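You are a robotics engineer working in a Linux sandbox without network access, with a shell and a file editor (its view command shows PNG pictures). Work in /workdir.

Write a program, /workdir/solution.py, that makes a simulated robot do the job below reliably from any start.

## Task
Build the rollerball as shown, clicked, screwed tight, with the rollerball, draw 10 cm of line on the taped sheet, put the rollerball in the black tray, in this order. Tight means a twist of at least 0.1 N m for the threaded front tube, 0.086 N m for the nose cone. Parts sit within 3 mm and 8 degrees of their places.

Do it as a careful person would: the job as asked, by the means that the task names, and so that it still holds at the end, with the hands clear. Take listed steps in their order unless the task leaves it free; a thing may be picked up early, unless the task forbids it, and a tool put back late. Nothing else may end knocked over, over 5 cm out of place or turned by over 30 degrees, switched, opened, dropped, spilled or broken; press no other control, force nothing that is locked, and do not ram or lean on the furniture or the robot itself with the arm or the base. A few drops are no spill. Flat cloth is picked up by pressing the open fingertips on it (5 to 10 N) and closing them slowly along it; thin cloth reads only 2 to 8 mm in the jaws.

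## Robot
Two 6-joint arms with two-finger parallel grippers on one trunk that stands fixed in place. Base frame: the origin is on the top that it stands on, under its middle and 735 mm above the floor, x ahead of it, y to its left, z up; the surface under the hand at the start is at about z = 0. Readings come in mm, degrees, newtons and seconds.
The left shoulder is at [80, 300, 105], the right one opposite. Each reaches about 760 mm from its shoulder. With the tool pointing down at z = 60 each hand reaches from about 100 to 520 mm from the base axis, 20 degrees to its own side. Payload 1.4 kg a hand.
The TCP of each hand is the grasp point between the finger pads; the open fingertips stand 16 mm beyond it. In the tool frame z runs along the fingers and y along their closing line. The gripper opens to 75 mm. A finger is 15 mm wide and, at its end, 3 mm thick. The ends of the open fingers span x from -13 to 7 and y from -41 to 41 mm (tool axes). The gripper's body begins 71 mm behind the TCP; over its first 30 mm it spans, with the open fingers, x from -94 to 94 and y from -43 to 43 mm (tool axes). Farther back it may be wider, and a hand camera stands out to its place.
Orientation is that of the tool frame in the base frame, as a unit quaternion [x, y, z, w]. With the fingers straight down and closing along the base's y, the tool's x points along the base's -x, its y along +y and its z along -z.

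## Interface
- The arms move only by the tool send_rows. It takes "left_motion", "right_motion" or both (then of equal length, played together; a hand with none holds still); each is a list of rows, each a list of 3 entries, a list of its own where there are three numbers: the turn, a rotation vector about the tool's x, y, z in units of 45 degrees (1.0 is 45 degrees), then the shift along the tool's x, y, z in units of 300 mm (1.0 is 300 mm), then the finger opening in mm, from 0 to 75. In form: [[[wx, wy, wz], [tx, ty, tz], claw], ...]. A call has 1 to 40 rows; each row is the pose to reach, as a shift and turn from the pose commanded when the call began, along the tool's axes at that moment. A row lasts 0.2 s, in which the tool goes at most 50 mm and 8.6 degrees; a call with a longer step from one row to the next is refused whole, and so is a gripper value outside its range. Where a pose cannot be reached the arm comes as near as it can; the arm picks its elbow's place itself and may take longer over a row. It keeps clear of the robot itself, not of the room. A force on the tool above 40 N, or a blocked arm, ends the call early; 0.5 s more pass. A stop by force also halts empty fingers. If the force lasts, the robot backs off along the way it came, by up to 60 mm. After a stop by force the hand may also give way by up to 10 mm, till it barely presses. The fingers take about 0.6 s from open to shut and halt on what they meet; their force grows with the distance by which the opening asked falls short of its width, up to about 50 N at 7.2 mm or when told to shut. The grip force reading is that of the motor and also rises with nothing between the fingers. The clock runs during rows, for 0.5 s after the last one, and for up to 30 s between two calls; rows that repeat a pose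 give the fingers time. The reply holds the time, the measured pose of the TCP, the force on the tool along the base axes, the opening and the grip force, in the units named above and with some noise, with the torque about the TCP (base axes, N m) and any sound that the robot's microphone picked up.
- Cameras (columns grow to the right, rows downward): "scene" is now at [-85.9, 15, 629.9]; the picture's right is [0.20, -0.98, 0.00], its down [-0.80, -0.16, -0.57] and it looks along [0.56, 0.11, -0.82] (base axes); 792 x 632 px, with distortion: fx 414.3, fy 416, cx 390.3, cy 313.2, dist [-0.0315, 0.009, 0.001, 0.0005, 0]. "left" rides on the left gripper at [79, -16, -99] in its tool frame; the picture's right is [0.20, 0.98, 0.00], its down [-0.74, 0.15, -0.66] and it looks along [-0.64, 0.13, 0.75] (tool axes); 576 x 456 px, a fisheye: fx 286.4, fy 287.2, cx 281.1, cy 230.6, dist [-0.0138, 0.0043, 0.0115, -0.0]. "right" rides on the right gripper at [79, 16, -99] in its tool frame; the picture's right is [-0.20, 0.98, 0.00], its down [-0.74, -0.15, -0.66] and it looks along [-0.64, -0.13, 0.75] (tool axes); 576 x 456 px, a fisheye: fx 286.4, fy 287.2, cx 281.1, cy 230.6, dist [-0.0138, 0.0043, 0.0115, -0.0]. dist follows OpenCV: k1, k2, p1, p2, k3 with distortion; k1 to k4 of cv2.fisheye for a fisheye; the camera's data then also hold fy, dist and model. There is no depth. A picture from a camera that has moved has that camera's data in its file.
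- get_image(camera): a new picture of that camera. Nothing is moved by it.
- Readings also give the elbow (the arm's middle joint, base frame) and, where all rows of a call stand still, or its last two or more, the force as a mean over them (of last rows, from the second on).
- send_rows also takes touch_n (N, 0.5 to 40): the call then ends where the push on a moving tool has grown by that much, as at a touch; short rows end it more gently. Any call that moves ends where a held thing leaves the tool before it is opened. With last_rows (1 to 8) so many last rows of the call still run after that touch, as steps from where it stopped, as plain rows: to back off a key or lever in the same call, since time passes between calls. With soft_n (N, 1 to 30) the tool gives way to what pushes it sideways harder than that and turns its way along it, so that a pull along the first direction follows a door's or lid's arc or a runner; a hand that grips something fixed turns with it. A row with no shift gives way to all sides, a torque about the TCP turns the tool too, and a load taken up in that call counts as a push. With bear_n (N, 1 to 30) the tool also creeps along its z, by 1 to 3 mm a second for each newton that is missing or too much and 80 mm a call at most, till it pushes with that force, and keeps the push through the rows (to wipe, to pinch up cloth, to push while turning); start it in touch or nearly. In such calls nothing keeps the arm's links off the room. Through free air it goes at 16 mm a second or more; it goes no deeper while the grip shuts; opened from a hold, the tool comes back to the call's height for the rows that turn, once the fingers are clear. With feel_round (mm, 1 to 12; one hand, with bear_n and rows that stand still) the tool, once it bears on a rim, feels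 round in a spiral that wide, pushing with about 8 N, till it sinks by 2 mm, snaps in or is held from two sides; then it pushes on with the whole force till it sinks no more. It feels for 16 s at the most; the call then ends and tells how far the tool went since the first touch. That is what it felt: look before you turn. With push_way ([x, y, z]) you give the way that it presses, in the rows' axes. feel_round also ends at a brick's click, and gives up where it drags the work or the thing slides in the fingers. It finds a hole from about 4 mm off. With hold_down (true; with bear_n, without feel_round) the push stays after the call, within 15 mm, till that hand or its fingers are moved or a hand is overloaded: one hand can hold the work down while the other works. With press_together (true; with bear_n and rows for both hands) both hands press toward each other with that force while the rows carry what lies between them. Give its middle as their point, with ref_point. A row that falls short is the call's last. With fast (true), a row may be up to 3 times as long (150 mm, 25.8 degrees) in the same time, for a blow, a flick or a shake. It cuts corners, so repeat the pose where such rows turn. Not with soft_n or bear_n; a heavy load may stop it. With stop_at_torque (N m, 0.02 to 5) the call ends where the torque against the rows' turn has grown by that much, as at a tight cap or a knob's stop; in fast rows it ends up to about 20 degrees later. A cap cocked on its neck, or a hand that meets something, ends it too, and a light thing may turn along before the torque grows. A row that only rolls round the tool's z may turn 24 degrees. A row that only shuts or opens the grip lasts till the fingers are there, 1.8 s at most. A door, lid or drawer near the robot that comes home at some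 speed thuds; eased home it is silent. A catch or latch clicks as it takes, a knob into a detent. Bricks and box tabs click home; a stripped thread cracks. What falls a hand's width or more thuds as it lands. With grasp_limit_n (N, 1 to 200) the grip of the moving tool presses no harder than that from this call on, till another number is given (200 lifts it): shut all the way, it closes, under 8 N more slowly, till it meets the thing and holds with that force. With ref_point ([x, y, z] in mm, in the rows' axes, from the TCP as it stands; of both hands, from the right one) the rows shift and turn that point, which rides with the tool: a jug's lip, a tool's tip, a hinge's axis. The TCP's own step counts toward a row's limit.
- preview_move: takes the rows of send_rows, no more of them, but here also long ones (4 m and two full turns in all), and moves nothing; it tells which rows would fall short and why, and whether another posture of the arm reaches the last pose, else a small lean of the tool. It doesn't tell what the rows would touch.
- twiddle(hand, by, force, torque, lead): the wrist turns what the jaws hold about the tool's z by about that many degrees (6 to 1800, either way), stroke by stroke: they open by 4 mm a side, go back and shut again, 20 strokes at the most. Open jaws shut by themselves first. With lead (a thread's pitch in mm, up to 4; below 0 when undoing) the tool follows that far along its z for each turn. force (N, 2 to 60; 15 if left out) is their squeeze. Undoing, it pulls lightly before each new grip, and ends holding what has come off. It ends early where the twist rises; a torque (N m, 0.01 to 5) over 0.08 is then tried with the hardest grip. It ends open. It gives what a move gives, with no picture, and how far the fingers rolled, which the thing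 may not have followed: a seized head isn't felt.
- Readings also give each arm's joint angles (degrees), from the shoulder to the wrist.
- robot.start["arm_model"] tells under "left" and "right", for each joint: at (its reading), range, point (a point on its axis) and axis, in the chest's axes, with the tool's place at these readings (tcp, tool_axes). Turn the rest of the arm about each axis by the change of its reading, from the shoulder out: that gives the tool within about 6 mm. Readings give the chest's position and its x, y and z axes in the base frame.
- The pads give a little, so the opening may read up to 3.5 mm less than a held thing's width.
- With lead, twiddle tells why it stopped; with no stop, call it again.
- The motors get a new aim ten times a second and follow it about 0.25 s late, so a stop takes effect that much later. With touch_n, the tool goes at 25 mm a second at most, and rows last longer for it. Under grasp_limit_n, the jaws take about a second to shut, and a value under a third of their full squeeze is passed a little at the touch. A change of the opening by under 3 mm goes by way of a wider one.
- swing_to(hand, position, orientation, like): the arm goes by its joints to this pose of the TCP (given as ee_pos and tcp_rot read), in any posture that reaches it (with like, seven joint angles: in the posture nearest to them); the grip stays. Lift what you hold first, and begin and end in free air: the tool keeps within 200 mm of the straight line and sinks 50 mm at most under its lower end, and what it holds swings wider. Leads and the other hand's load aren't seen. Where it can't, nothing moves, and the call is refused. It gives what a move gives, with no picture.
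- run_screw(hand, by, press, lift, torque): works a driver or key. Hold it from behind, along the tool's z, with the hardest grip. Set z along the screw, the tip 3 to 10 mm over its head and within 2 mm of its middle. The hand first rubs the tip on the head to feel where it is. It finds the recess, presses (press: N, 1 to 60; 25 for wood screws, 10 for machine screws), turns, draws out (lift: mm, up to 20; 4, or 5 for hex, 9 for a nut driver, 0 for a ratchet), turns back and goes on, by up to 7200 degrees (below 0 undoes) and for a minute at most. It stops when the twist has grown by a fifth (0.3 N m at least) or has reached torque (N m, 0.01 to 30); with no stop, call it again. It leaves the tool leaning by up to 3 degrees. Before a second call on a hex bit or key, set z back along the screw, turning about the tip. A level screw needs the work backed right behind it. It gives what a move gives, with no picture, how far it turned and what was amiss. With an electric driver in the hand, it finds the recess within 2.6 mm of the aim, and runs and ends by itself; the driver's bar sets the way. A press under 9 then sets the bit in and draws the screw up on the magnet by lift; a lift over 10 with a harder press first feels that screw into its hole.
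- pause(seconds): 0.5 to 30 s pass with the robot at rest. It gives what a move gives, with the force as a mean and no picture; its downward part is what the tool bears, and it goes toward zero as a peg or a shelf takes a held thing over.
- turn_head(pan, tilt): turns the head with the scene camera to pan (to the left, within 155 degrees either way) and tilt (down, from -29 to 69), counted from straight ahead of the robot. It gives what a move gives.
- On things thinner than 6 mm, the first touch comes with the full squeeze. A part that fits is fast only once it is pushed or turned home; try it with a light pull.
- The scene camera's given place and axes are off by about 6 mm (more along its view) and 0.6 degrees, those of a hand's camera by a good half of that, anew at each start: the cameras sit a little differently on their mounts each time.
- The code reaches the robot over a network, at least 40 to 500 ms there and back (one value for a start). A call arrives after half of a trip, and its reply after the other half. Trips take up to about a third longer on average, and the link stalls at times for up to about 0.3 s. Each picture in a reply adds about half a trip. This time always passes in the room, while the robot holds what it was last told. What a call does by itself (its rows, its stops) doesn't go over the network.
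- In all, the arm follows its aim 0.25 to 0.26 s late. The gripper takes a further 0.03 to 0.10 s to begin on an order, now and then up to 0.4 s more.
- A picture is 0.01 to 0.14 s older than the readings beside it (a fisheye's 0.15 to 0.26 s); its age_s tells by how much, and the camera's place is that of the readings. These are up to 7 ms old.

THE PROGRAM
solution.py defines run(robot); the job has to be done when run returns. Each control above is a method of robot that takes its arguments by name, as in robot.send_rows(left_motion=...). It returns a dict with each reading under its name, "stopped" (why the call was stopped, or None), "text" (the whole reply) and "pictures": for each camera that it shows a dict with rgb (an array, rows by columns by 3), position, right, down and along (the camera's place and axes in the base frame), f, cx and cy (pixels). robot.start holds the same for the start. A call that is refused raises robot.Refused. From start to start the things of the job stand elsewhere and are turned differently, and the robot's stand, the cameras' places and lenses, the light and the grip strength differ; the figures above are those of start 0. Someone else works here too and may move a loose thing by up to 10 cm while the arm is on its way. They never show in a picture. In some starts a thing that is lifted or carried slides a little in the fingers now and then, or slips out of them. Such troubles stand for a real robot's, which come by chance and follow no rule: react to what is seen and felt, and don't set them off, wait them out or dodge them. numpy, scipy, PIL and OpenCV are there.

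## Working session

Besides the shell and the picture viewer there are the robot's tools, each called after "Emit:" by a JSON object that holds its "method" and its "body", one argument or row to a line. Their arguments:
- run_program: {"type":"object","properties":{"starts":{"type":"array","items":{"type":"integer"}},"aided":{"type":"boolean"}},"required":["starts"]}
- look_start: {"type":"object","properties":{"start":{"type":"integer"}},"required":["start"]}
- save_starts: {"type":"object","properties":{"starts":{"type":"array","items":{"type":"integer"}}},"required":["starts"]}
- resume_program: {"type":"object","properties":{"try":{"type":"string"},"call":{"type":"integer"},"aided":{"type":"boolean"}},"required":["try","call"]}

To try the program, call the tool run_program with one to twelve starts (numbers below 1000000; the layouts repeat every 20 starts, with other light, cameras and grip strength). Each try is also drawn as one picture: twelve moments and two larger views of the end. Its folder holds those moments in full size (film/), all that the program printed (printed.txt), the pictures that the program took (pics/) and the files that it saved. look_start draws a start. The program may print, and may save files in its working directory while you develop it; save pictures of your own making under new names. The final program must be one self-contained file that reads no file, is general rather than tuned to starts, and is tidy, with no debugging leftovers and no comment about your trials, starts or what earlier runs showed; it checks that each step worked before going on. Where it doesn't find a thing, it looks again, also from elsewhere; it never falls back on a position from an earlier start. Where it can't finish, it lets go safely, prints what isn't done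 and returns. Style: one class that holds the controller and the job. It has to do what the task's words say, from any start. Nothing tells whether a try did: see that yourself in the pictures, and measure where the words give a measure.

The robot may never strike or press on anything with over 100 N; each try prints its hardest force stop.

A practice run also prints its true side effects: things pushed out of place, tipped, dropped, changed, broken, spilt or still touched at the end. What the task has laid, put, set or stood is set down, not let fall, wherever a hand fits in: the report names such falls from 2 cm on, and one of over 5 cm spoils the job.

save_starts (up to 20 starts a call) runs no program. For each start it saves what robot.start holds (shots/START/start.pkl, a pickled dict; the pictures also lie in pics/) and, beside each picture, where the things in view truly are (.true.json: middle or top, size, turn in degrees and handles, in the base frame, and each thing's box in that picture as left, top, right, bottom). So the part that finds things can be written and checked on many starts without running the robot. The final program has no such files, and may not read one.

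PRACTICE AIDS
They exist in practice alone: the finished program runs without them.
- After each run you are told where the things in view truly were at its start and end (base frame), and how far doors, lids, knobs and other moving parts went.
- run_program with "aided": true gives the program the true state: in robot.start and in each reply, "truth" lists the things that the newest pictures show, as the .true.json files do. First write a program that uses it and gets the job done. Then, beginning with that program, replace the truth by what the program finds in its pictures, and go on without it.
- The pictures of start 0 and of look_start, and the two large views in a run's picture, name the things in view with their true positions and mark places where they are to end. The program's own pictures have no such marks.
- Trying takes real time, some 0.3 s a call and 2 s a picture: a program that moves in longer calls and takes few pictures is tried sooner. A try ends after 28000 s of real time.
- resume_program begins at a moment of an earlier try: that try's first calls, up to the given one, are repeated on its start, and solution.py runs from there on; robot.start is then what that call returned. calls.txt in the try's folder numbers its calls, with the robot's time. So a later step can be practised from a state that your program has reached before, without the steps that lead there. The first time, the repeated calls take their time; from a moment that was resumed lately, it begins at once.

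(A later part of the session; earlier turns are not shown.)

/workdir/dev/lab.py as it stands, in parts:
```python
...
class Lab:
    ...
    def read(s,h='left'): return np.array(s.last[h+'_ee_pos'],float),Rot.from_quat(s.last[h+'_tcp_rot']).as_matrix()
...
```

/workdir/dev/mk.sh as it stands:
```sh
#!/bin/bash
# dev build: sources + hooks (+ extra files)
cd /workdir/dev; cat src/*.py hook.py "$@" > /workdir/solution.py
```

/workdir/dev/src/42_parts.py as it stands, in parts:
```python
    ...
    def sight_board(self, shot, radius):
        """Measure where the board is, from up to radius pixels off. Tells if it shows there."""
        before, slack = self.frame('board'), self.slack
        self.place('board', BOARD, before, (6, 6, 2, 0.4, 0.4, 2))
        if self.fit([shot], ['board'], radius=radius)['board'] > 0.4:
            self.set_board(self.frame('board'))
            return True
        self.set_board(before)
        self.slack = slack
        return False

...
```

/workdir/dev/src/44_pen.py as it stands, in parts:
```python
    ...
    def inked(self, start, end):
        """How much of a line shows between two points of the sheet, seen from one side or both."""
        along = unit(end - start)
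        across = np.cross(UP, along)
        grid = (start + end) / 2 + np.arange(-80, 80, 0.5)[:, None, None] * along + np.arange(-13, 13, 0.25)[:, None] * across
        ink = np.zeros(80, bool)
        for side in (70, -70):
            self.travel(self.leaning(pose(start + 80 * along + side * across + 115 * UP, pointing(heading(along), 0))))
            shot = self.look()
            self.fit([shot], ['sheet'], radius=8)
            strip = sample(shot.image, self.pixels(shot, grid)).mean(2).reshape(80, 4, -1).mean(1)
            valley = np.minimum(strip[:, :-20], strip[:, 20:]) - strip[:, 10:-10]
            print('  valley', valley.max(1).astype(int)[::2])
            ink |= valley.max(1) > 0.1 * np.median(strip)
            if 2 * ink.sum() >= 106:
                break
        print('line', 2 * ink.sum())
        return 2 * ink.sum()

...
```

```bash
cd /workdir/dev; cp -r src src_v4
python3 - <<'E'
import re
p='src/42_parts.py'; s=open(p).read()
s=s.replace("radius=radius)['board'] > 0.4:","radius=radius)['board'] > 0.32:")
open(p,'w').write(s)
p='src/44_pen.py'; s=open(p).read()
s=s.replace("np.arange(-13, 13, 0.25)","np.arange(-16, 16, 0.25)")
open(p,'w').write(s)
E
cat y8.py; cat sim.py | head -70; grep -h "^line\|drawn\|touch" ../runs/032_*/out.txt | head -40
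```

```text
import random,inspect
def MAIN(job):
    rnd=random.Random(str(job.robot.start['left_ee_pos'])+str(job.robot.start['left_contact_force']))
    things=PARTS+[PEN]; plan={t.name:rnd.choice(['mid','mid','lift','over']) for t in rnd.sample(things,3)}
    print('NOTE plan',plan)
    send=job.send
    def drop():
        t=job.load; print('NOTE drop',t.name,plan.pop(t.name),job.frame(t.name)[:3,3].round())
        z=[[0,0,0],[0,0,0]]
        job.robot.send_rows(left_motion=[z+[2*t.radius+12]]*3); job.robot.send_rows(left_motion=[[[0,0,0],[0,0,-.01],2*t.radius+12]]*2); job.command([np.eye(4)]*3)
    def send2(poses,**o):
        fn=[f.function for f in inspect.stack(0)]; w=plan.get(job.load.name) if job.load else None
        if w=='mid' and 'travel' in fn and len(poses)>2: send(poses[:len(poses)//2]); drop()
        r=send(poses,**o)
        if w=='lift' and 'pick' in fn: drop()
        if w=='over' and 'lower' in fn and ('put_on' in fn or 'stroke' in fn): drop()
        return r
    job.send=send2
    job.run()
"""kinematic dry run: no pictures, perfect knowledge; checks that every step finds a way and reports path clearance"""
import sys,glob,pickle,numpy as np
from k1 import truth
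ns={}; exec(''.join(open(f).read() for f in sorted(glob.glob('src/*.py'))),ns); globals().update(ns); ns['print']=lambda *a:None
np.set_printoptions(precision=0,suppress=True)
class Rb: start=pickle.load(open('../shots/0/start.pkl','rb')); Refused=KeyError
class Sim(Job):
    def __init__(s,T):
        Job.__init__(s,Rb); s.table=0; s.cur=None; s.notes=[]; s.worst={}; s.T=T
        B=T['rollerball']['centre']; s.place('holder',HOLDER,pose((*B[:2],0)),0); s.place('sheet',SHEET,pose((B[0]+20,B[1]-135,0)),0); s.stand_pen()
        s.S,s.H=s.frame('sheet'),s.frame('holder'); s.cur=Record(name='calib',radius=5); s.calibrate()
        n=len(list(s.lookouts(s.H[:2,3]+np.array([(30, 170), (100, 170), (-40, 170), (60, 60), (-60, 60)])))); s.notes.append(f'boardlooks{n}')
        s.notes.append('traylooks%d'%sum(s.room(s.leaning(pose((x,y,196),pointing(min(s.azimuth((x,y)),20),8))),s.bodies)>0 for x,y in s.H[:2,3]+np.array([(120, 0), (120, -110), (110, 80), (50, -60), (50, 80)])))
        b=T['pen parts board']; s.notes.append('overboard%d'%len(list(s.lookouts([b['centre'][:2]])))); s.set_out(pose((*b['centre'][:2],0),turn(z=b['yaw'])))
        c=T['nose cone']
        if c['tilt']>45: s.expect(PARTS[-1],s.lying(PARTS[-1],np.array(c['centre']),getattr(Sim,'yaw',43)))
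    def command(s,rows,**o):
        if len(rows)>40: s.notes.append('ROWS')
        base=s.read
        for st in rows:
            g=s.opening; goal=base@st; s.joints,short=joints_for(s.arm,goal,s.joints); s.read=forward(s.arm,s.joints)[0]
            import inspect; fn=[f.function for f in inspect.stack(0)]; fn=[f for f in fn if f in('pick','put_on','screw','lay','stroke','inked','put_away','lookouts','calibrate','inspect','set_down','withdraw')][0]
            s.gap=g if g else 2*s.cur.radius-1
            if 'holder' not in s.bodies: continue
            P=s.posture; s.posture=lambda g:s.joints; op=s.opening; s.opening=s.gap
            r=s.room(s.read,[s.cur.name,'tray']+([PEN.name] if fn in('put_on','screw') else [])); s.posture=P; s.opening=op
            if s.bodies.get(s.cur.name) and s.bodies[s.cur.name].held and fn not in('pick',):
                e=carry(s.frame(s.cur.name),[(0,0,0),(0,0,s.cur.height)])[:,2].min()
                if e<-1 and 'touch_n' not in o and 'bear_n' not in o and 'grasp_limit_n' not in o: s.notes.append(f'LOW {fn}')
            k=(s.cur.name[-5:],fn)
            if 'touch_n' in o and fn in('lay','stroke','put_away'): continue
            if r<-4.5 and r<s.worst.get(k,0) and 'grasp_limit_n' not in o: s.worst[k]=round(r)
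            if short>3: s.worst[k+('short',)]=max(round(short),s.worst.get(k+('short',),0))
        s.sounds='snap'; s.reply={'stopped':'x' if 'stop_at_torque' in o else None,'left_moment':[0,0,1],'left_contact_force':[0,0,0]}
    def look(s): return Record(name=0)
    def register(s,*a): pass
    def spot_sheet(s,shot): s.place('sheet',SHEET,s.S,0); return True
    def spot_holder(s,shot): s.place('holder',HOLDER,s.H,0); return True
    def in_tray(s): return not s.load
    def sight(s,*a): pass
    def watch(s,*a): pass
    def align_tray(s,*a): return True
    def fit(s,shots,names,**k): return {n:1 for n in names}
    def inked(s,start,end):
        along=unit(end-start)
        for side in(70,-70): s.travel(s.leaning(pose(start+80*along+side*np.cross(UP,along)+115*UP,pointing(heading(along),0))))
        return 120
    def choose(s,options,plan,spared=()):
        options=list(options); o=Job.choose(s,options,plan,spared); r=min(s.room(g,spared) for g in plan(o)); i=[str(x) for x in options].index(str(o))
        import inspect
        if i or r<0: s.notes.append(f"{s.cur.name[-4:]}.{inspect.stack(0)[1].function}#{i}"+(f"t{o[1]}" if isinstance(o,tuple) else '')+(f"r{r:.0f}" if r<0 else ''))
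        return o
    def find_tray(s):
        next(s.lookouts(s.frame('holder')[:2,3]+[(120,0)])); t=s.T['tray']; s.place('tray',TRAY,pose((*t['top'][:2],0),turn(z=t['yaw'])),0)
    def go(s):
        try:
            for p in PARTS: s.cur=p; s.fit_part(p)
            s.cur=PEN; s.free_lanes=[0]; s.draw(); s.put_away(); s.withdraw()
        except RuntimeError as e:
            import traceback; s.notes.append(f'FAIL {s.cur.name} {e} {[f.name for f in traceback.extract_tb(e.__traceback__)][1:]}')
if __name__=='__main__':
  for n in eval(sys.argv[1]):
    j=Sim(truth(n)); j.go(); print(n,*dict.fromkeys(j.notes),j.worst,flush=True)
  touch [1.93 1.56 5.4 ] [1.3, 3.5, -1.2]
  drawn [3.78 4.29 2.77] [-3.8, 2.9, 3.3]
line 126
  touch [3.06 1.87 2.96] [-0.6, 0.0, -1.1]
  drawn [ 2.36  6.42 -2.66] [-2.0, 0.0, 4.1]
line 114
  touch [3.18 0.06 1.36] [0.5, 0.1, -1.0]
  drawn [ 4.63  5.1  -2.34] [-2.8, -1.6, 4.1]
line 114
  touch [ 1.48  1.58 -1.08] [-0.3, 0.6, -0.9]
  drawn [ 2.86  5.15 -6.06] [-2.6, 2.4, 2.9]
line 114
  touch [3.92 2.74 5.39] [0.4, 0.3, -0.8]
  drawn [5.09 6.23 1.43] [-2.7, 2.8, 3.4]
line 126
  touch [1.34 1.52 6.91] [-0.7, 1.8, -1.3]
  drawn [3.38 5.17 2.56] [-2.0, -2.3, 3.9]
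line 114
  touch [3.15 1.54 2.47] [0.2, 0.4, -0.2]
  drawn [ 6.52  3.57 -0.66] [-1.5, 1.5, 3.5]
line 128
  touch [ 2.04  1.53 17.  ] [-0.1, 0.5, -0.8]
  drawn [-0.81  7.53 12.04] [-2.4, 1.6, 3.2]
line 108
```

```bash
cd /workdir/dev; ./mk.sh; timeout 550 python3 sim.py "[7,13,19,8]" 2>&1 | tail -30
```

```text
7 alib.calibrate#2 boardlooks4 traylooks5 overboard1 band.pick#34t0r-1 {('rball', 'pick'): -9}
13 alib.calibrate#2 boardlooks4 traylooks5 overboard1 fill.pick#35t5 cone.pick#3t0 cone.put_on#4 {('rball', 'pick'): -9}
19 boardlooks5 traylooks5 overboard1 ball.stroke#1t112 {}
8 alib.calibrate#2 boardlooks4 traylooks5 overboard1 {('rball', 'pick'): -9}
```

Emit:
{"method": "run_program", "body": {
  "starts": [413,416,407,419,402,404,409,410,411,414,415,417],
  "aided": true
}}

```text
start 413: the program ran to its end; ended at 227 s after 146 calls; force stops 1, the hardest at 40 N; side effects: none; picture: runs/033_start413/film.png
truly, at the start (base frame, mm): brass balance weight middle [343.0, 254.0, 36.0], turned -78.0 degrees; red band middle [315.0, 383.0, 29.0], turned -78.0 degrees; black grip sleeve middle [385.0, 308.0, 39.0], turned -78.0 degrees; white ring middle [324.0, 340.0, 29.0], turned -78.0 degrees; ink refill middle [366.0, 394.0, 68.0], turned -78.0 degrees; threaded front tube middle [375.0, 351.0, 52.0], turned -78.0 degrees; nose cone middle [270.0, 227.0, 7.0], turned -47.0 degrees; rollerball middle [220.0, 110.0, 54.0], turned -90.0 degrees; taped sheet middle [240.0, -25.0, 0.0], its own corners [[152.0, 37.0, 0.0], [152.0, -87.0, 0.0], [328.0, -87.0, 0.0], [328.0, 37.0, 0.0]], 100% lying open; tray top [372.0, 58.0, 4.0], turned -91.0 degrees; flask cap middle [370.0, -310.0, 8.0], turned -90.0 degrees; pen parts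 board middle [355.0, 324.0, 18.0], turned -78.0 degrees; square water flask middle [370.0, -380.0, 31.0], turned -90.0 degrees; leaflet middle [557.0, 186.0, 133.0], turned -85.0 degrees; medium blue brush middle [273.0, -202.0, 18.0], turned -90.0 degrees; mixing dish middle [370.0, -460.0, 9.0], turned -90.0 degrees
truly, at the end (base frame, mm): red band middle [316.0, 384.0, 29.0], turned -78.0 degrees; black grip sleeve middle [385.0, 309.0, 39.0], turned -78.0 degrees; white ring middle [325.0, 341.0, 29.0], turned -78.0 degrees; ink refill middle [220.0, 110.0, 101.0], turned -126.0 degrees; threaded front tube middle [376.0, 352.0, 52.0], turned -78.0 degrees; nose cone middle [270.0, 227.0, 7.0], turned -47.0 degrees; rollerball middle [220.0, 110.0, 54.0], turned -90.0 degrees; taped sheet middle [240.0, -25.0, 0.0], its own corners [[152.0, 37.0, 0.0], [152.0, -87.0, 0.0], [328.0, -87.0, 0.0], [328.0, 37.0, 0.0]], 100% lying open; tray top [372.0, 58.0, 4.0], turned -91.0 degrees; flask cap middle [370.0, -310.0, 8.0], turned -90.0 degrees; square water flask middle [370.0, -380.0, 31.0], turned -90.0 degrees; pen parts board middle [355.0, 326.0, 18.0], turned -78.0 degrees; medium blue brush middle [273.0, -202.0, 18.0], turned -90.0 degrees; mixing dish middle [370.0, -460.0, 9.0], turned -90.0 degrees; leaflet middle [594.0, -395.0, 133.0], turned -90.0 degrees; thin red brush middle [273.0, -166.0, 17.0], turned -90.0 degrees
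Trouble: the red band is not where it was expected.
NOTE recover red band c 102 fit 37 
NOTE  -> [324. 382.  25.] S ([316.0, 384.0, 29.0], 0, -78.0)
Trouble: the red band is not where it was expected.
NOTE recover red band c 118 fit 41 
Trouble: the hand did not get to its place.
NOTE recover red band c 126 fit 42 
Trouble: the hand did not get to its place.
NOTE recover red band c 135 fit 43 
Trouble: a move was stopped in row 5 (left hand): the force on the tool passed its limit at 40 N (the readings are from after the stop); the commanded pose is now the measured one.
Not done: fitting the red band, fitting the threaded front tube, fitting the black grip sleeve, fitting the white ring, fitting the nose cone, drawing the line, putting the rollerball in the tray.
calls 147 pics 36 t 227.2 cpu 39 real 427

start 416: the program ran to its end; ended at 719 s after 460 calls; force stops 0; side effects: none; picture: runs/033_start416/film.png
truly, at the start (base frame, mm): brass balance weight middle [317.0, 194.0, 36.0], turned -66.0 degrees; red band middle [265.0, 315.0, 29.0], turned -66.0 degrees; black grip sleeve middle [347.0, 255.0, 39.0], turned -66.0 degrees; white ring middle [282.0, 274.0, 29.0], turned -66.0 degrees; ink refill middle [312.0, 335.0, 68.0], turned -66.0 degrees; threaded front tube middle [330.0, 295.0, 52.0], turned -66.0 degrees; nose cone middle [312.0, 228.0, 39.0], turned 56.0 degrees; rollerball middle [270.0, 110.0, 54.0], turned -90.0 degrees; taped sheet middle [290.0, -25.0, 0.0], its own corners [[202.0, 37.0, 0.0], [202.0, -87.0, 0.0], [378.0, -87.0, 0.0], [378.0, 37.0, 0.0]], 100% lying open; tray top [450.0, 8.0, 4.0], turned -88.0 degrees; flask cap middle [420.0, -310.0, 8.0], turned -90.0 degrees; square water flask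 middle [420.0, -380.0, 31.0], turned -90.0 degrees; pen parts board middle [315.0, 265.0, 18.0], turned -66.0 degrees; medium blue brush middle [323.0, -202.0, 18.0], turned -90.0 degrees; paint caddy middle [275.0, -390.0, 14.0], turned -90.0 degrees; thin red brush middle [323.0, -166.0, 17.0], turned -90.0 degrees
truly, at the end (base frame, mm): red band middle [450.0, 15.0, 14.0], turned -177.0 degrees; black grip sleeve middle [451.0, -14.0, 14.0], turned -177.0 degrees; white ring middle [452.0, -30.0, 14.0], turned -177.0 degrees; threaded front tube middle [452.0, -14.0, 14.0], turned -177.0 degrees; nose cone middle [453.0, -45.0, 14.0], turned -179.0 degrees; rollerball middle [449.0, 47.0, 15.0], turned -177.0 degrees; taped sheet middle [290.0, -25.0, 0.0], its own corners [[202.0, 37.0, 0.0], [202.0, -87.0, 0.0], [378.0, -87.0, 0.0], [378.0, 37.0, 0.0]], 100% lying open; tray top [450.0, 8.0, 4.0], turned -88.0 degrees; flask cap middle [420.0, -310.0, 8.0], turned -90.0 degrees; square water flask middle [420.0, -380.0, 31.0], turned -90.0 degrees; medium blue brush middle [323.0, -202.0, 18.0], turned -90.0 degrees; paint caddy middle [275.0, -390.0, 14.0], turned -90.0 degrees; thin red brush middle [323.0, -166.0, 17.0], turned -90.0 degrees; brush rest middle [303.0, -165.0, 9.0], turned -90.0 degrees; mixing dish middle [420.0, -460.0, 9.0], turned -90.0 degrees; thick black brush middle [323.0, -130.0, 19.0], turned -90.0 degrees
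Trouble: the red band is not where it was expected.
NOTE recover red band c 84 fit 31 
NOTE  -> [269. 321.  23.] S ([265.0, 314.0, 29.0], 0, -66.0)
Trouble: the nose cone is not where it was expected.
NOTE recover nose cone c 283 fit 74 
NOTE  -> [317. 236.  33.] S ([312.0, 228.0, 39.0], 0, 54.0)
line 126
The job is done.
calls 461 pics 85 t 719.4 cpu 93 real 1637

start 407: the program ran to its end; ended at 815 s after 465 calls; force stops 0; side effects: none; picture: runs/033_start407/film.png
truly, at the start (base frame, mm): brass balance weight middle [309.0, 268.0, 36.0], turned -102.0 degrees; red band middle [337.0, 397.0, 29.0], turned -102.0 degrees; black grip sleeve middle [369.0, 300.0, 39.0], turned -102.0 degrees; white ring middle [327.0, 354.0, 29.0], turned -102.0 degrees; ink refill middle [388.0, 386.0, 68.0], turned -102.0 degrees; threaded front tube middle [378.0, 343.0, 52.0], turned -102.0 degrees; nose cone middle [318.0, 311.0, 39.0], turned -102.0 degrees; rollerball middle [220.0, 110.0, 54.0], turned -90.0 degrees; taped sheet middle [240.0, -25.0, 0.0], its own corners [[152.0, 37.0, 0.0], [152.0, -87.0, 0.0], [328.0, -87.0, 0.0], [328.0, 37.0, 0.0]], 100% lying open; tray top [413.0, -5.0, 4.0], turned -96.0 degrees; flask cap middle [370.0, -310.0, 8.0], turned -90.0 degrees; pen parts board middle [348.0, 327.0, 18.0], turned -102.0 degrees; square water flask middle [370.0, -380.0, 31.0], turned -90.0 degrees; leaflet middle [574.0, 198.0, 133.0], turned -90.0 degrees; medium blue brush middle [273.0, -202.0, 18.0], turned -90.0 degrees; mixing dish middle [370.0, -460.0, 9.0], turned -90.0 degrees
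truly, at the end (base frame, mm): red band middle [416.0, -11.0, 14.0], turned 173.0 degrees; black grip sleeve middle [413.0, -39.0, 14.0], turned 173.0 degrees; white ring middle [411.0, -55.0, 14.0], turned 173.0 degrees; threaded front tube middle [412.0, -39.0, 14.0], turned 173.0 degrees; nose cone middle [409.0, -70.0, 14.0], turned 173.0 degrees; rollerball middle [419.0, 22.0, 14.0], turned -7.0 degrees; taped sheet middle [240.0, -25.0, 0.0], its own corners [[152.0, 37.0, 0.0], [152.0, -87.0, 0.0], [328.0, -87.0, 0.0], [328.0, 37.0, 0.0]], 100% lying open; tray top [413.0, -5.0, 4.0], turned -96.0 degrees; flask cap middle [370.0, -310.0, 8.0], turned -90.0 degrees; square water flask middle [370.0, -380.0, 31.0], turned -90.0 degrees; medium blue brush middle [273.0, -202.0, 18.0], turned -90.0 degrees; mixing dish middle [370.0, -460.0, 9.0], turned -90.0 degrees; leaflet middle [594.0, -395.0, 133.0], turned -90.0 degrees; thin red brush middle [273.0, -166.0, 17.0], turned -90.0 degrees; paint caddy middle [225.0, -390.0, 14.0], turned -90.0 degrees; brush rest middle [253.0, -165.0, 9.0], turned -90.0 degrees
Trouble: the rollerball is not where it was expected.
NOTE recover rollerball c 350 fit 76 
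NOTE  -> [210. -39.   9.] 179 ([243.0, -35.0, 10.0], 90, -90.0)
line 90
Trouble: the line is too short.
NOTE recover rollerball c 435 fit 118 held
NOTE  -> [273. -99.  93.] -3 ([252.0, -94.0, 105.0], 98, 104.0)
line 122
The job is done.
calls 466 pics 89 t 814.8 cpu 117 real 2138

start 419: the program ran to its end; ended at 911 s after 472 calls; force stops 0; side effects: none; picture: runs/033_start419/film.png
truly, at the start (base frame, mm): brass balance weight middle [177.0, 444.0, 36.0], turned -124.0 degrees; red band middle [251.0, 554.0, 29.0], turned -124.0 degrees; black grip sleeve middle [244.0, 452.0, 39.0], turned -124.0 degrees; white ring middle [226.0, 517.0, 29.0], turned -124.0 degrees; ink refill middle [294.0, 524.0, 68.0], turned -124.0 degrees; threaded front tube middle [269.0, 488.0, 52.0], turned -124.0 degrees; nose cone middle [201.0, 481.0, 39.0], turned -124.0 degrees; rollerball middle [270.0, 360.0, 54.0], turned -90.0 degrees; taped sheet middle [290.0, 225.0, 0.0], its own corners [[202.0, 287.0, 0.0], [202.0, 163.0, 0.0], [378.0, 163.0, 0.0], [378.0, 287.0, 0.0]], 100% lying open; tray top [458.0, 268.0, 4.0], turned -88.0 degrees; mixing dish middle [420.0, -210.0, 9.0], turned -90.0 degrees; pen parts board middle [235.0, 484.0, 18.0], turned -124.0 degrees; square water flask middle [420.0, -130.0, 31.0], turned -90.0 degrees; paint caddy middle [275.0, -140.0, 14.0], turned -90.0 degrees; flask cap middle [420.0, -60.0, 8.0], turned -90.0 degrees; leaflet middle [644.0, -145.0, 133.0], turned -90.0 degrees
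truly, at the end (base frame, mm): red band middle [454.0, 273.0, 14.0], turned -178.0 degrees; black grip sleeve middle [455.0, 244.0, 14.0], turned -178.0 degrees; white ring middle [456.0, 229.0, 15.0], turned -178.0 degrees; threaded front tube middle [455.0, 245.0, 14.0], turned 2.0 degrees; nose cone middle [456.0, 214.0, 14.0], turned 2.0 degrees; rollerball middle [453.0, 306.0, 14.0], turned -178.0 degrees; taped sheet middle [290.0, 225.0, 0.0], its own corners [[202.0, 287.0, 0.0], [202.0, 163.0, 0.0], [378.0, 163.0, 0.0], [378.0, 287.0, 0.0]], 100% lying open; tray top [458.0, 268.0, 4.0], turned -88.0 degrees; mixing dish middle [420.0, -210.0, 9.0], turned -90.0 degrees; square water flask middle [420.0, -130.0, 31.0], turned -90.0 degrees; black tray middle [458.0, 268.0, 8.0], turned -88.0 degrees; paint caddy middle [275.0, -140.0, 14.0], turned -90.0 degrees; leaflet middle [621.0, 397.0, 133.0], turned -93.0 degrees; flask cap middle [420.0, -60.0, 8.0], turned -90.0 degrees; pen parts board middle [235.0, 484.0, 18.0], turned -124.0 degrees; leaflet middle [644.0, -145.0, 133.0], turned -90.0 degrees
Trouble: the rollerball is not where it was expected.
NOTE recover rollerball c 369 fit 79 
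NOTE  -> [300. 216.   8.] -97 ([303.0, 250.0, 11.0], 91, 173.0)
Trouble: the rollerball slipped from the fingers.
NOTE recover rollerball c 399 fit 93 
NOTE  -> [301. 217.   8.] -96 ([303.0, 252.0, 11.0], 91, 173.0)
line 74
Trouble: the line is too short.
NOTE recover rollerball c 444 fit 110 held
NOTE  -> [340. 157.  90.] 1 ([306.0, 157.0, 107.0], 120, -50.0)
line 114
The job is done.
calls 473 pics 91 t 911.1 cpu 106 real 2188

start 402: the program ran to its end; ended at 1139 s after 628 calls; force stops 0; side effects: none; picture: runs/033_start402/film.png
truly, at the start (base frame, mm): brass balance weight middle [232.0, 296.0, 36.0], turned -97.0 degrees; red band middle [249.0, 427.0, 29.0], turned -97.0 degrees; black grip sleeve middle [289.0, 333.0, 39.0], turned -97.0 degrees; white ring middle [243.0, 383.0, 29.0], turned -97.0 degrees; ink refill middle [300.0, 420.0, 68.0], turned -97.0 degrees; threaded front tube middle [295.0, 376.0, 52.0], turned -97.0 degrees; nose cone middle [238.0, 339.0, 39.0], turned -97.0 degrees; rollerball middle [270.0, 160.0, 54.0], turned -90.0 degrees; taped sheet middle [290.0, 25.0, 0.0], its own corners [[202.0, 87.0, 0.0], [202.0, -37.0, 0.0], [378.0, -37.0, 0.0], [378.0, 87.0, 0.0]], 100% lying open; tray top [435.0, 188.0, 4.0], turned -79.0 degrees; square water flask middle [420.0, -330.0, 31.0], turned -90.0 degrees; flask cap middle [420.0, -260.0, 8.0], turned -90.0 degrees; mixing dish middle [420.0, -410.0, 9.0], turned -90.0 degrees; black tray middle [435.0, 188.0, 8.0], turned -79.0 degrees; paint caddy middle [275.0, -340.0, 14.0], turned -90.0 degrees; pen parts board middle [266.0, 358.0, 18.0], turned -97.0 degrees
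truly, at the end (base frame, mm): red band middle [432.0, 185.0, 14.0], turned -169.0 degrees; black grip sleeve middle [437.0, 156.0, 14.0], turned -169.0 degrees; white ring middle [440.0, 141.0, 14.0], turned -169.0 degrees; threaded front tube middle [437.0, 157.0, 14.0], turned 12.0 degrees; nose cone middle [443.0, 127.0, 14.0], turned 12.0 degrees; rollerball middle [425.0, 217.0, 14.0], turned -169.0 degrees; taped sheet middle [290.0, 25.0, 0.0], its own corners [[202.0, 87.0, 0.0], [202.0, -37.0, 0.0], [378.0, -37.0, 0.0], [378.0, 87.0, 0.0]], 100% lying open; tray top [435.0, 188.0, 4.0], turned -79.0 degrees; square water flask middle [420.0, -330.0, 31.0], turned -90.0 degrees; flask cap middle [420.0, -260.0, 8.0], turned -90.0 degrees; mixing dish middle [420.0, -410.0, 9.0], turned -90.0 degrees; paint caddy middle [275.0, -340.0, 14.0], turned -90.0 degrees; black tray middle [435.0, 188.0, 8.0], turned -79.0 degrees; medium blue brush middle [323.0, -152.0, 18.0], turned -90.0 degrees; thin red brush middle [323.0, -116.0, 17.0], turned -90.0 degrees; brush rest middle [303.0, -115.0, 9.0], turned -90.0 degrees
Trouble: a move was stopped in row 2 (left hand): the arm was blocked; the commanded pose is now the measured one.
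NOTE recover red band c 97 fit 31 
NOTE  -> [267. 428.  28.] S ([249.0, 427.0, 29.0], 0, -97.0)
Trouble: the nose cone is not where it was expected.
NOTE recover nose cone c 291 fit 73 
NOTE  -> [255. 341.  39.] S ([238.0, 340.0, 39.0], 0, -98.0)
Trouble: the rollerball is not where it was expected.
NOTE recover rollerball c 407 fit 88 
NOTE  -> [304.  13.  10.] 176 ([321.0, 15.0, 11.0], 90, 88.0)
Trouble: the rollerball is not where it was expected.
NOTE recover rollerball c 460 fit 106 
NOTE  -> [308.  13.  10.] -172 ([324.0, 20.0, 11.0], 90, 99.0)
Trouble: the rollerball is not where it was expected.
NOTE recover rollerball c 508 fit 122 
NOTE  -> [306.  13.  10.] -178 ([323.0, 18.0, 11.0], 91, 93.0)
Trouble: the rollerball slipped from the fingers.
NOTE recover rollerball c 546 fit 147 
NOTE  -> [334.   7.  12.] 175 ([350.0, 7.0, 10.0], 90, 86.0)
line 114
The job is done.
calls 629 pics 120 t 1138.5 cpu 176 real 2635

start 404: the program ran to its end; ended at 337 s after 148 calls; force stops 0; side effects: none; picture: runs/033_start404/film.png
truly, at the start (base frame, mm): brass balance weight middle [269.0, 351.0, 36.0], turned -55.0 degrees; red band middle [194.0, 460.0, 29.0], turned -55.0 degrees; black grip sleeve middle [287.0, 417.0, 39.0], turned -55.0 degrees; white ring middle [219.0, 424.0, 29.0], turned -55.0 degrees; ink refill middle [236.0, 490.0, 68.0], turned -55.0 degrees; threaded front tube middle [261.0, 453.0, 52.0], turned -55.0 degrees; nose cone middle [244.0, 388.0, 39.0], turned -55.0 degrees; rollerball middle [270.0, 210.0, 54.0], turned -90.0 degrees; taped sheet middle [290.0, 75.0, 0.0], its own corners [[202.0, 137.0, 0.0], [202.0, 13.0, 0.0], [378.0, 13.0, 0.0], [378.0, 137.0, 0.0]], 100% lying open; tray top [441.0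, 240.0, 4.0], turned -104.0 degrees; square water flask middle [420.0, -280.0, 31.0], turned -90.0 degrees; mixing dish middle [420.0, -360.0, 9.0], turned -90.0 degrees; black tray middle [441.0, 240.0, 8.0], turned -104.0 degrees; flask cap middle [420.0, -210.0, 8.0], turned -90.0 degrees; paint caddy middle [275.0, -290.0, 14.0], turned -90.0 degrees; pen parts board middle [253.0, 420.0, 18.0], turned -55.0 degrees
truly, at the end (base frame, mm): red band middle [194.0, 460.0, 29.0], turned -55.0 degrees; black grip sleeve middle [287.0, 417.0, 39.0], turned -55.0 degrees; white ring middle [219.0, 424.0, 29.0], turned -55.0 degrees; ink refill middle [236.0, 490.0, 68.0], turned -55.0 degrees; threaded front tube middle [261.0, 453.0, 52.0], turned -55.0 degrees; rollerball middle [270.0, 210.0, 54.0], turned -90.0 degrees; taped sheet middle [290.0, 75.0, 0.0], its own corners [[202.0, 137.0, 0.0], [202.0, 13.0, 0.0], [378.0, 13.0, 0.0], [378.0, 137.0, 0.0]], 100% lying open; tray top [441.0, 240.0, 4.0], turned -104.0 degrees; square water flask middle [420.0, -280.0, 31.0], turned -90.0 degrees; mixing dish middle [420.0, -360.0, 9.0], turned -90.0 degrees; flask cap middle [420.0, -210.0, 8.0], turned -90.0 degrees; paint caddy middle [275.0, -290.0, 14.0], turned -90.0 degrees; thick black brush middle [323.0, -30.0, 19.0], turned -90.0 degrees; thin red brush middle [323.0, -66.0, 17.0], turned -90.0 degrees; medium blue brush middle [323.0, -102.0, 18.0], turned -90.0 degrees; leaflet middle [644.0, -295.0, 133.0], turned -90.0 degrees
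Trouble: a move was stopped in row 6 (left hand): the arm was blocked; the commanded pose is now the measured one.
NOTE recover ink refill c 29 fit 14 
Trouble: the ink refill was not found.
NOTE recover ink refill c 65 fit 43 
Trouble: the ink refill was not found.
NOTE recover ink refill c 93 fit 63 
Trouble: the ink refill was not found.
NOTE recover ink refill c 121 fit 84 
Trouble: the ink refill was not found.
Not done: fitting the ink refill, fitting the brass weight, fitting the red band, fitting the threaded front tube, fitting the black grip sleeve, fitting the white ring, fitting the nose cone, drawing
calls 149 pics 63 t 336.6 cpu 105 real 572

start 409: the program ran to its end; ended at 865 s after 535 calls; force stops 0; side effects: none; picture: runs/033_start409/film.png
truly, at the start (base frame, mm): brass balance weight middle [262.0, 273.0, 36.0], turned -53.0 degrees; black grip sleeve middle [277.0, 339.0, 39.0], turned -53.0 degrees; white ring middle [209.0, 343.0, 29.0], turned -53.0 degrees; ink refill middle [224.0, 410.0, 68.0], turned -53.0 degrees; threaded front tube middle [251.0, 375.0, 52.0], turned -53.0 degrees; nose cone middle [235.0, 308.0, 39.0], turned -53.0 degrees; rollerball middle [270.0, 160.0, 54.0], turned -90.0 degrees; taped sheet middle [290.0, 25.0, 0.0], its own corners [[202.0, 87.0, 0.0], [202.0, -37.0, 0.0], [378.0, -37.0, 0.0], [378.0, 87.0, 0.0]], 100% lying open; tray top [427.0, 71.0, 4.0], turned -84.0 degrees; square water flask middle [420.0, -330.0, 31.0], turned -90.0 degrees; flask cap middle [420.0, -260.0, 8.0], turned -90.0 degrees; mixing dish middle [420.0, -410.0, 9.0], turned -90.0 degrees; paint caddy middle [275.0, -340.0, 14.0], turned -90.0 degrees; pen parts board middle [243.0,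 341.0, 18.0], turned -53.0 degrees; medium blue brush middle [323.0, -152.0, 18.0], turned -90.0 degrees; thin red brush middle [323.0, -116.0, 17.0], turned -90.0 degrees
truly, at the end (base frame, mm): red band middle [427.0, 74.0, 14.0], turned -175.0 degrees; black grip sleeve middle [429.0, 45.0, 14.0], turned -175.0 degrees; white ring middle [431.0, 30.0, 14.0], turned -175.0 degrees; threaded front tube middle [429.0, 46.0, 14.0], turned -176.0 degrees; nose cone middle [432.0, 15.0, 14.0], turned 7.0 degrees; rollerball middle [424.0, 106.0, 14.0], turned -175.0 degrees; taped sheet middle [290.0, 25.0, 0.0], its own corners [[202.0, 87.0, 0.0], [202.0, -37.0, 0.0], [378.0, -37.0, 0.0], [378.0, 87.0, 0.0]], 100% lying open; tray top [427.0, 71.0, 4.0], turned -84.0 degrees; square water flask middle [420.0, -330.0, 31.0], turned -90.0 degrees; flask cap middle [420.0, -260.0, 8.0], turned -90.0 degrees; mixing dish middle [420.0, -410.0, 9.0], turned -90.0 degrees; paint caddy middle [275.0, -340.0, 14.0], turned -90.0 degrees; medium blue brush middle [323.0, -152.0, 18.0], turned -90.0 degrees; black tray middle [427.0, 71.0, 8.0], turned -84.0 degrees; leaflet middle [598.0, 160.0, 133.0], turned -87.0 degrees; thin red brush middle [323.0, -116.0, 17.0], turned -90.0 degrees
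Trouble: the rollerball is not where it was expected.
NOTE recover rollerball c 393 fit 84 
NOTE  -> [292.   2.   9.] 129 ([310.0, -23.0, 11.0], 90, 38.0)
Trouble: the rollerball is not where it was expected.
NOTE recover rollerball c 444 fit 106 
NOTE  -> [289.   2.  10.] 130 ([307.0, -23.0, 11.0], 90, 39.0)
line 120
The job is done.
calls 536 pics 95 t 864.9 cpu 120 real 2260

start 410: the program ran to its end; ended at 776 s after 424 calls; force stops 0; side effects: none; picture: runs/033_start410/film.png
truly, at the start (base frame, mm): brass balance weight middle [240.0, 353.0, 36.0], turned -126.0 degrees; red band middle [319.0, 460.0, 29.0], turned -126.0 degrees; black grip sleeve middle [308.0, 358.0, 39.0], turned -126.0 degrees; white ring middle [293.0, 424.0, 29.0], turned -126.0 degrees; ink refill middle [361.0, 429.0, 68.0], turned -126.0 degrees; threaded front tube middle [334.0, 393.0, 52.0], turned -126.0 degrees; nose cone middle [266.0, 389.0, 39.0], turned -126.0 degrees; rollerball middle [270.0, 210.0, 54.0], turned -90.0 degrees; taped sheet middle [290.0, 75.0, 0.0], its own corners [[202.0, 137.0, 0.0], [202.0, 13.0, 0.0], [378.0, 13.0, 0.0], [378.0, 137.0, 0.0]], 100% lying open; tray top [479.0, 116.0, 4.0], turned -97.0 degrees; square water flask middle [420.0, -280.0, 31.0], turned -90.0 degrees; mixing dish middle [420.0, -360.0, 9.0], turned -90.0 degrees; flask cap middle [420.0, -210.0, 8.0], turned -90.0 degrees; paint caddy middle [275.0, -290.0, 14.0], turned -90.0 degrees; pen parts board middle [300.0, 391.0, 18.0], turned -126.0 degrees; black tray middle [479.0, 116.0, 8.0], turned -97.0 degrees
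truly, at the end (base frame, mm): red band middle [475.0, 121.0, 14.0], turned 172.0 degrees; black grip sleeve middle [471.0, 92.0, 14.0], turned 172.0 degrees; white ring middle [469.0, 77.0, 15.0], turned 172.0 degrees; threaded front tube middle [471.0, 93.0, 14.0], turned 172.0 degrees; nose cone middle [467.0, 62.0, 14.0], turned 172.0 degrees; rollerball middle [479.0, 153.0, 14.0], turned 172.0 degrees; taped sheet middle [290.0, 75.0, 0.0], its own corners [[202.0, 137.0, 0.0], [202.0, 13.0, 0.0], [378.0, 13.0, 0.0], [378.0, 137.0, 0.0]], 100% lying open; tray top [479.0, 116.0, 4.0], turned -97.0 degrees; square water flask middle [420.0, -280.0, 31.0], turned -90.0 degrees; mixing dish middle [420.0, -360.0, 9.0], turned -90.0 degrees; flask cap middle [420.0, -210.0, 8.0], turned -90.0 degrees; paint caddy middle [275.0, -290.0, 14.0], turned -90.0 degrees; black tray middle [479.0, 116.0, 8.0], turned -97.0 degrees; medium blue brush middle [327.0, -109.0, 18.0], turned -91.0 degrees; leaflet middle [644.0, -295.0, 133.0], turned -90.0 degrees; thin red brush middle [327.0, -72.0, 18.0], turned -90.0 degrees
Trouble: the rollerball is not where it was expected.
NOTE recover rollerball c 362 fit 78 
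NOTE  -> [286.  79.  10.] -121 ([300.0, 103.0, 11.0], 90, 148.0)
line 126
The job is done.
calls 425 pics 78 t 776.1 cpu 79 real 1703

start 411: the program ran to its end; ended at 761 s after 393 calls; force stops 0; side effects: none; picture: runs/033_start411/film.png
truly, at the start (base frame, mm): brass balance weight middle [259.0, 283.0, 36.0], turned -50.0 degrees; black grip sleeve middle [271.0, 350.0, 39.0], turned -50.0 degrees; white ring middle [203.0, 350.0, 29.0], turned -50.0 degrees; ink refill middle [215.0, 417.0, 68.0], turned -50.0 degrees; threaded front tube middle [243.0, 383.0, 52.0], turned -50.0 degrees; nose cone middle [231.0, 316.0, 39.0], turned -50.0 degrees; rollerball middle [270.0, 160.0, 54.0], turned -90.0 degrees; taped sheet middle [290.0, 25.0, 0.0], its own corners [[202.0, 87.0, 0.0], [202.0, -37.0, 0.0], [378.0, -37.0, 0.0], [378.0, 87.0, 0.0]], 100% lying open; tray top [447.0, 148.0, 4.0], turned -90.0 degrees; square water flask middle [420.0, -330.0, 31.0], turned -90.0 degrees; flask cap middle [420.0, -260.0, 8.0], turned -90.0 degrees; mixing dish middle [420.0, -410.0, 9.0], turned -90.0 degrees; paint caddy middle [275.0, -340.0, 14.0], turned -90.0 degrees; black tray middle [447.0, 148.0, 8.0], turned -90.0 degrees; pen parts board middle [237.0, 350.0, 18.0], turned -50.0 degrees; medium blue brush middle [323.0, -152.0, 18.0], turned -90.0 degrees
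truly, at the end (base frame, mm): red band middle [446.0, 145.0, 14.0], turned 180.0 degrees; black grip sleeve middle [446.0, 116.0, 14.0], turned 180.0 degrees; white ring middle [446.0, 100.0, 14.0], turned 180.0 degrees; threaded front tube middle [446.0, 116.0, 14.0], turned 180.0 degrees; nose cone middle [446.0, 85.0, 14.0], turned 180.0 degrees; rollerball middle [446.0, 177.0, 14.0], turned 180.0 degrees; taped sheet middle [290.0, 25.0, 0.0], its own corners [[202.0, 87.0, 0.0], [202.0, -37.0, 0.0], [378.0, -37.0, 0.0], [378.0, 87.0, 0.0]], 100% lying open; tray top [447.0, 147.0, 4.0], turned -90.0 degrees; square water flask middle [420.0, -330.0, 31.0], turned -90.0 degrees; flask cap middle [420.0, -260.0, 8.0], turned -90.0 degrees; mixing dish middle [420.0, -410.0, 9.0], turned -90.0 degrees; paint caddy middle [275.0, -340.0, 14.0], turned -90.0 degrees; black tray middle [447.0, 147.0, 8.0], turned -90.0 degrees; medium blue brush middle [323.0, -152.0, 18.0], turned -90.0 degrees; thin red brush middle [323.0, -116.0, 17.0], turned -90.0 degrees; brush rest middle [303.0, -115.0, 9.0], turned -90.0 degrees
line 128
The job is done.
calls 394 pics 69 t 760.8 cpu 61 real 1765

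start 414: the program ran to its end; ended at 669 s after 395 calls; force stops 0; side effects: none; picture: runs/033_start414/film.png
truly, at the start (base frame, mm): brass balance weight middle [267.0, 278.0, 36.0], turned -77.0 degrees; red band middle [237.0, 407.0, 29.0], turned -77.0 degrees; black grip sleeve middle [308.0, 332.0, 39.0], turned -77.0 degrees; white ring middle [247.0, 364.0, 29.0], turned -77.0 degrees; ink refill middle [288.0, 418.0, 68.0], turned -77.0 degrees; threaded front tube middle [298.0, 375.0, 52.0], turned -77.0 degrees; nose cone middle [257.0, 321.0, 39.0], turned -77.0 degrees; rollerball middle [270.0, 160.0, 54.0], turned -90.0 degrees; taped sheet middle [290.0, 25.0, 0.0], its own corners [[202.0, 87.0, 0.0], [202.0, -37.0, 0.0], [378.0, -37.0, 0.0], [378.0, 87.0, 0.0]], 100% lying open; tray top [452.0, 132.0, 4.0], turned -88.0 degrees; square water flask middle [420.0, -330.0, 31.0], turned -90.0 degrees; flask cap middle [420.0, -260.0, 8.0], turned -90.0 degrees; pen parts board middle [278.0, 348.0, 18.0], turned -77.0 degrees; mixing dish middle [420.0, -410.0, 9.0], turned -90.0 degrees; paint caddy middle [275.0, -340.0, 14.0], turned -90.0 degrees; medium blue brush middle [323.0, -152.0, 18.0], turned -90.0 degrees
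truly, at the end (base frame, mm): red band middle [451.0, 131.0, 14.0], turned -178.0 degrees; black grip sleeve middle [452.0, 102.0, 14.0], turned -178.0 degrees; white ring middle [453.0, 87.0, 15.0], turned -178.0 degrees; threaded front tube middle [452.0, 103.0, 14.0], turned -178.0 degrees; nose cone middle [453.0, 72.0, 14.0], turned -178.0 degrees; rollerball middle [449.0, 163.0, 14.0], turned -178.0 degrees; taped sheet middle [290.0, 25.0, 0.0], its own corners [[202.0, 87.0, 0.0], [202.0, -37.0, 0.0], [378.0, -37.0, 0.0], [378.0, 87.0, 0.0]], 100% lying open; tray top [452.0, 132.0, 4.0], turned -88.0 degrees; square water flask middle [420.0, -330.0, 31.0], turned -90.0 degrees; flask cap middle [420.0, -260.0, 8.0], turned -90.0 degrees; mixing dish middle [420.0, -410.0, 9.0], turned -90.0 degrees; paint caddy middle [275.0, -340.0, 14.0], turned -90.0 degrees; medium blue brush middle [323.0, -152.0, 18.0], turned -90.0 degrees; black tray middle [452.0, 132.0, 8.0], turned -88.0 degrees; thin red brush middle [323.0, -116.0, 17.0], turned -90.0 degrees; brush rest middle [303.0, -115.0, 9.0], turned -90.0 degrees
Trouble: the nose cone is not where it was expected.
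NOTE recover nose cone c 253 fit 72 
NOTE  -> [247. 322.  35.] S ([259.0, 321.0, 39.0], 0, -77.0)
line 126
The job is done.
calls 396 pics 73 t 669.2 cpu 63 real 1618

start 415: the program ran to its end; ended at 630 s after 385 calls; force stops 0; side effects: none; picture: runs/033_start415/film.png
truly, at the start (base frame, mm): brass balance weight middle [333.0, 319.0, 36.0], turned -116.0 degrees; red band middle [392.0, 438.0, 29.0], turned -116.0 degrees; black grip sleeve middle [399.0, 336.0, 39.0], turned -116.0 degrees; white ring middle [372.0, 399.0, 29.0], turned -116.0 degrees; ink refill middle [438.0, 415.0, 68.0], turned -116.0 degrees; threaded front tube middle [419.0, 376.0, 52.0], turned -116.0 degrees; nose cone middle [353.0, 359.0, 39.0], turned -116.0 degrees; rollerball middle [270.0, 160.0, 54.0], turned -90.0 degrees; taped sheet middle [290.0, 25.0, 0.0], its own corners [[202.0, 87.0, 0.0], [202.0, -37.0, 0.0], [378.0, -37.0, 0.0], [378.0, 87.0, 0.0]], 100% lying open; tray top [441.0, 127.0, 4.0], turned -83.0 degrees; square water flask middle [420.0, -330.0, 31.0], turned -90.0 degrees; flask cap middle [420.0, -260.0, 8.0], turned -90.0 degrees; pen parts board middle [386.0, 367.0, 18.0], turned -116.0 degrees; mixing dish middle [420.0, -410.0, 9.0], turned -90.0 degrees; paint caddy middle [275.0, -340.0, 14.0], turned -90.0 degrees; medium blue brush middle [323.0, -152.0, 18.0], turned -90.0 degrees
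truly, at the end (base frame, mm): red band middle [440.0, 126.0, 14.0], turned -173.0 degrees; black grip sleeve middle [443.0, 98.0, 14.0], turned -173.0 degrees; white ring middle [445.0, 82.0, 14.0], turned -173.0 degrees; threaded front tube middle [443.0, 98.0, 14.0], turned -173.0 degrees; nose cone middle [447.0, 67.0, 14.0], turned 6.0 degrees; rollerball middle [436.0, 159.0, 14.0], turned -173.0 degrees; taped sheet middle [290.0, 25.0, 0.0], its own corners [[202.0, 87.0, 0.0], [202.0, -37.0, 0.0], [378.0, -37.0, 0.0], [378.0, 87.0, 0.0]], 100% lying open; tray top [441.0, 127.0, 4.0], turned -83.0 degrees; square water flask middle [420.0, -330.0, 31.0], turned -90.0 degrees; flask cap middle [420.0, -260.0, 8.0], turned -90.0 degrees; mixing dish middle [420.0, -410.0, 9.0], turned -90.0 degrees; paint caddy middle [275.0, -340.0, 14.0], turned -90.0 degrees; black tray middle [441.0, 127.0, 8.0], turned -83.0 degrees; medium blue brush middle [323.0, -152.0, 18.0], turned -90.0 degrees; thin red brush middle [323.0, -116.0, 17.0], turned -90.0 degrees; brush rest middle [303.0, -115.0, 9.0], turned -90.0 degrees
line 126
The job is done.
calls 386 pics 65 t 629.6 cpu 60 real 1509

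start 417: the program ran to its end; ended at 703 s after 387 calls; force stops 0; side effects: none; picture: runs/033_start417/film.png
truly, at the start (base frame, mm): brass balance weight middle [296.0, 263.0, 36.0], turned -88.0 degrees; red band middle [292.0, 395.0, 29.0], turned -88.0 degrees; black grip sleeve middle [347.0, 309.0, 39.0], turned -88.0 degrees; white ring middle [294.0, 351.0, 29.0], turned -88.0 degrees; ink refill middle [344.0, 397.0, 68.0], turned -88.0 degrees; threaded front tube middle [346.0, 353.0, 52.0], turned -88.0 degrees; nose cone middle [295.0, 307.0, 39.0], turned -88.0 degrees; rollerball middle [270.0, 160.0, 54.0], turned -90.0 degrees; taped sheet middle [290.0, 25.0, 0.0], its own corners [[202.0, 87.0, 0.0], [202.0, -37.0, 0.0], [378.0, -37.0, 0.0], [378.0, 87.0, 0.0]], 100% lying open; tray top [425.0, 72.0, 4.0], turned -83.0 degrees; square water flask middle [420.0, -330.0, 31.0], turned -90.0 degrees; flask cap middle [420.0, -260.0, 8.0], turned -90.0 degrees; pen parts board middle [320.0, 330.0, 18.0], turned -88.0 degrees; mixing dish middle [420.0, -410.0, 9.0], turned -90.0 degrees; paint caddy middle [275.0, -340.0, 14.0], turned -90.0 degrees; medium blue brush middle [323.0, -152.0, 18.0], turned -90.0 degrees
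truly, at the end (base frame, mm): red band middle [426.0, 76.0, 14.0], turned -172.0 degrees; black grip sleeve middle [430.0, 47.0, 15.0], turned -172.0 degrees; white ring middle [432.0, 32.0, 15.0], turned -172.0 degrees; threaded front tube middle [430.0, 48.0, 14.0], turned -172.0 degrees; nose cone middle [434.0, 17.0, 14.0], turned 3.0 degrees; rollerball middle [422.0, 108.0, 15.0], turned -172.0 degrees; taped sheet middle [290.0, 25.0, 0.0], its own corners [[202.0, 87.0, 0.0], [202.0, -37.0, 0.0], [378.0, -37.0, 0.0], [378.0, 87.0, 0.0]], 100% lying open; tray top [425.0, 72.0, 4.0], turned -83.0 degrees; square water flask middle [420.0, -330.0, 31.0], turned -90.0 degrees; flask cap middle [420.0, -260.0, 8.0], turned -90.0 degrees; mixing dish middle [420.0, -410.0, 9.0], turned -90.0 degrees; paint caddy middle [275.0, -340.0, 14.0], turned -90.0 degrees; medium blue brush middle [323.0, -152.0, 18.0], turned -90.0 degrees; black tray middle [425.0, 72.0, 8.0], turned -83.0 degrees; thin red brush middle [323.0, -116.0, 17.0], turned -90.0 degrees; brush rest middle [303.0, -115.0, 9.0], turned -90.0 degrees
line 108
The job is done.
calls 388 pics 67 t 702.5 cpu 59 real 1643
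```

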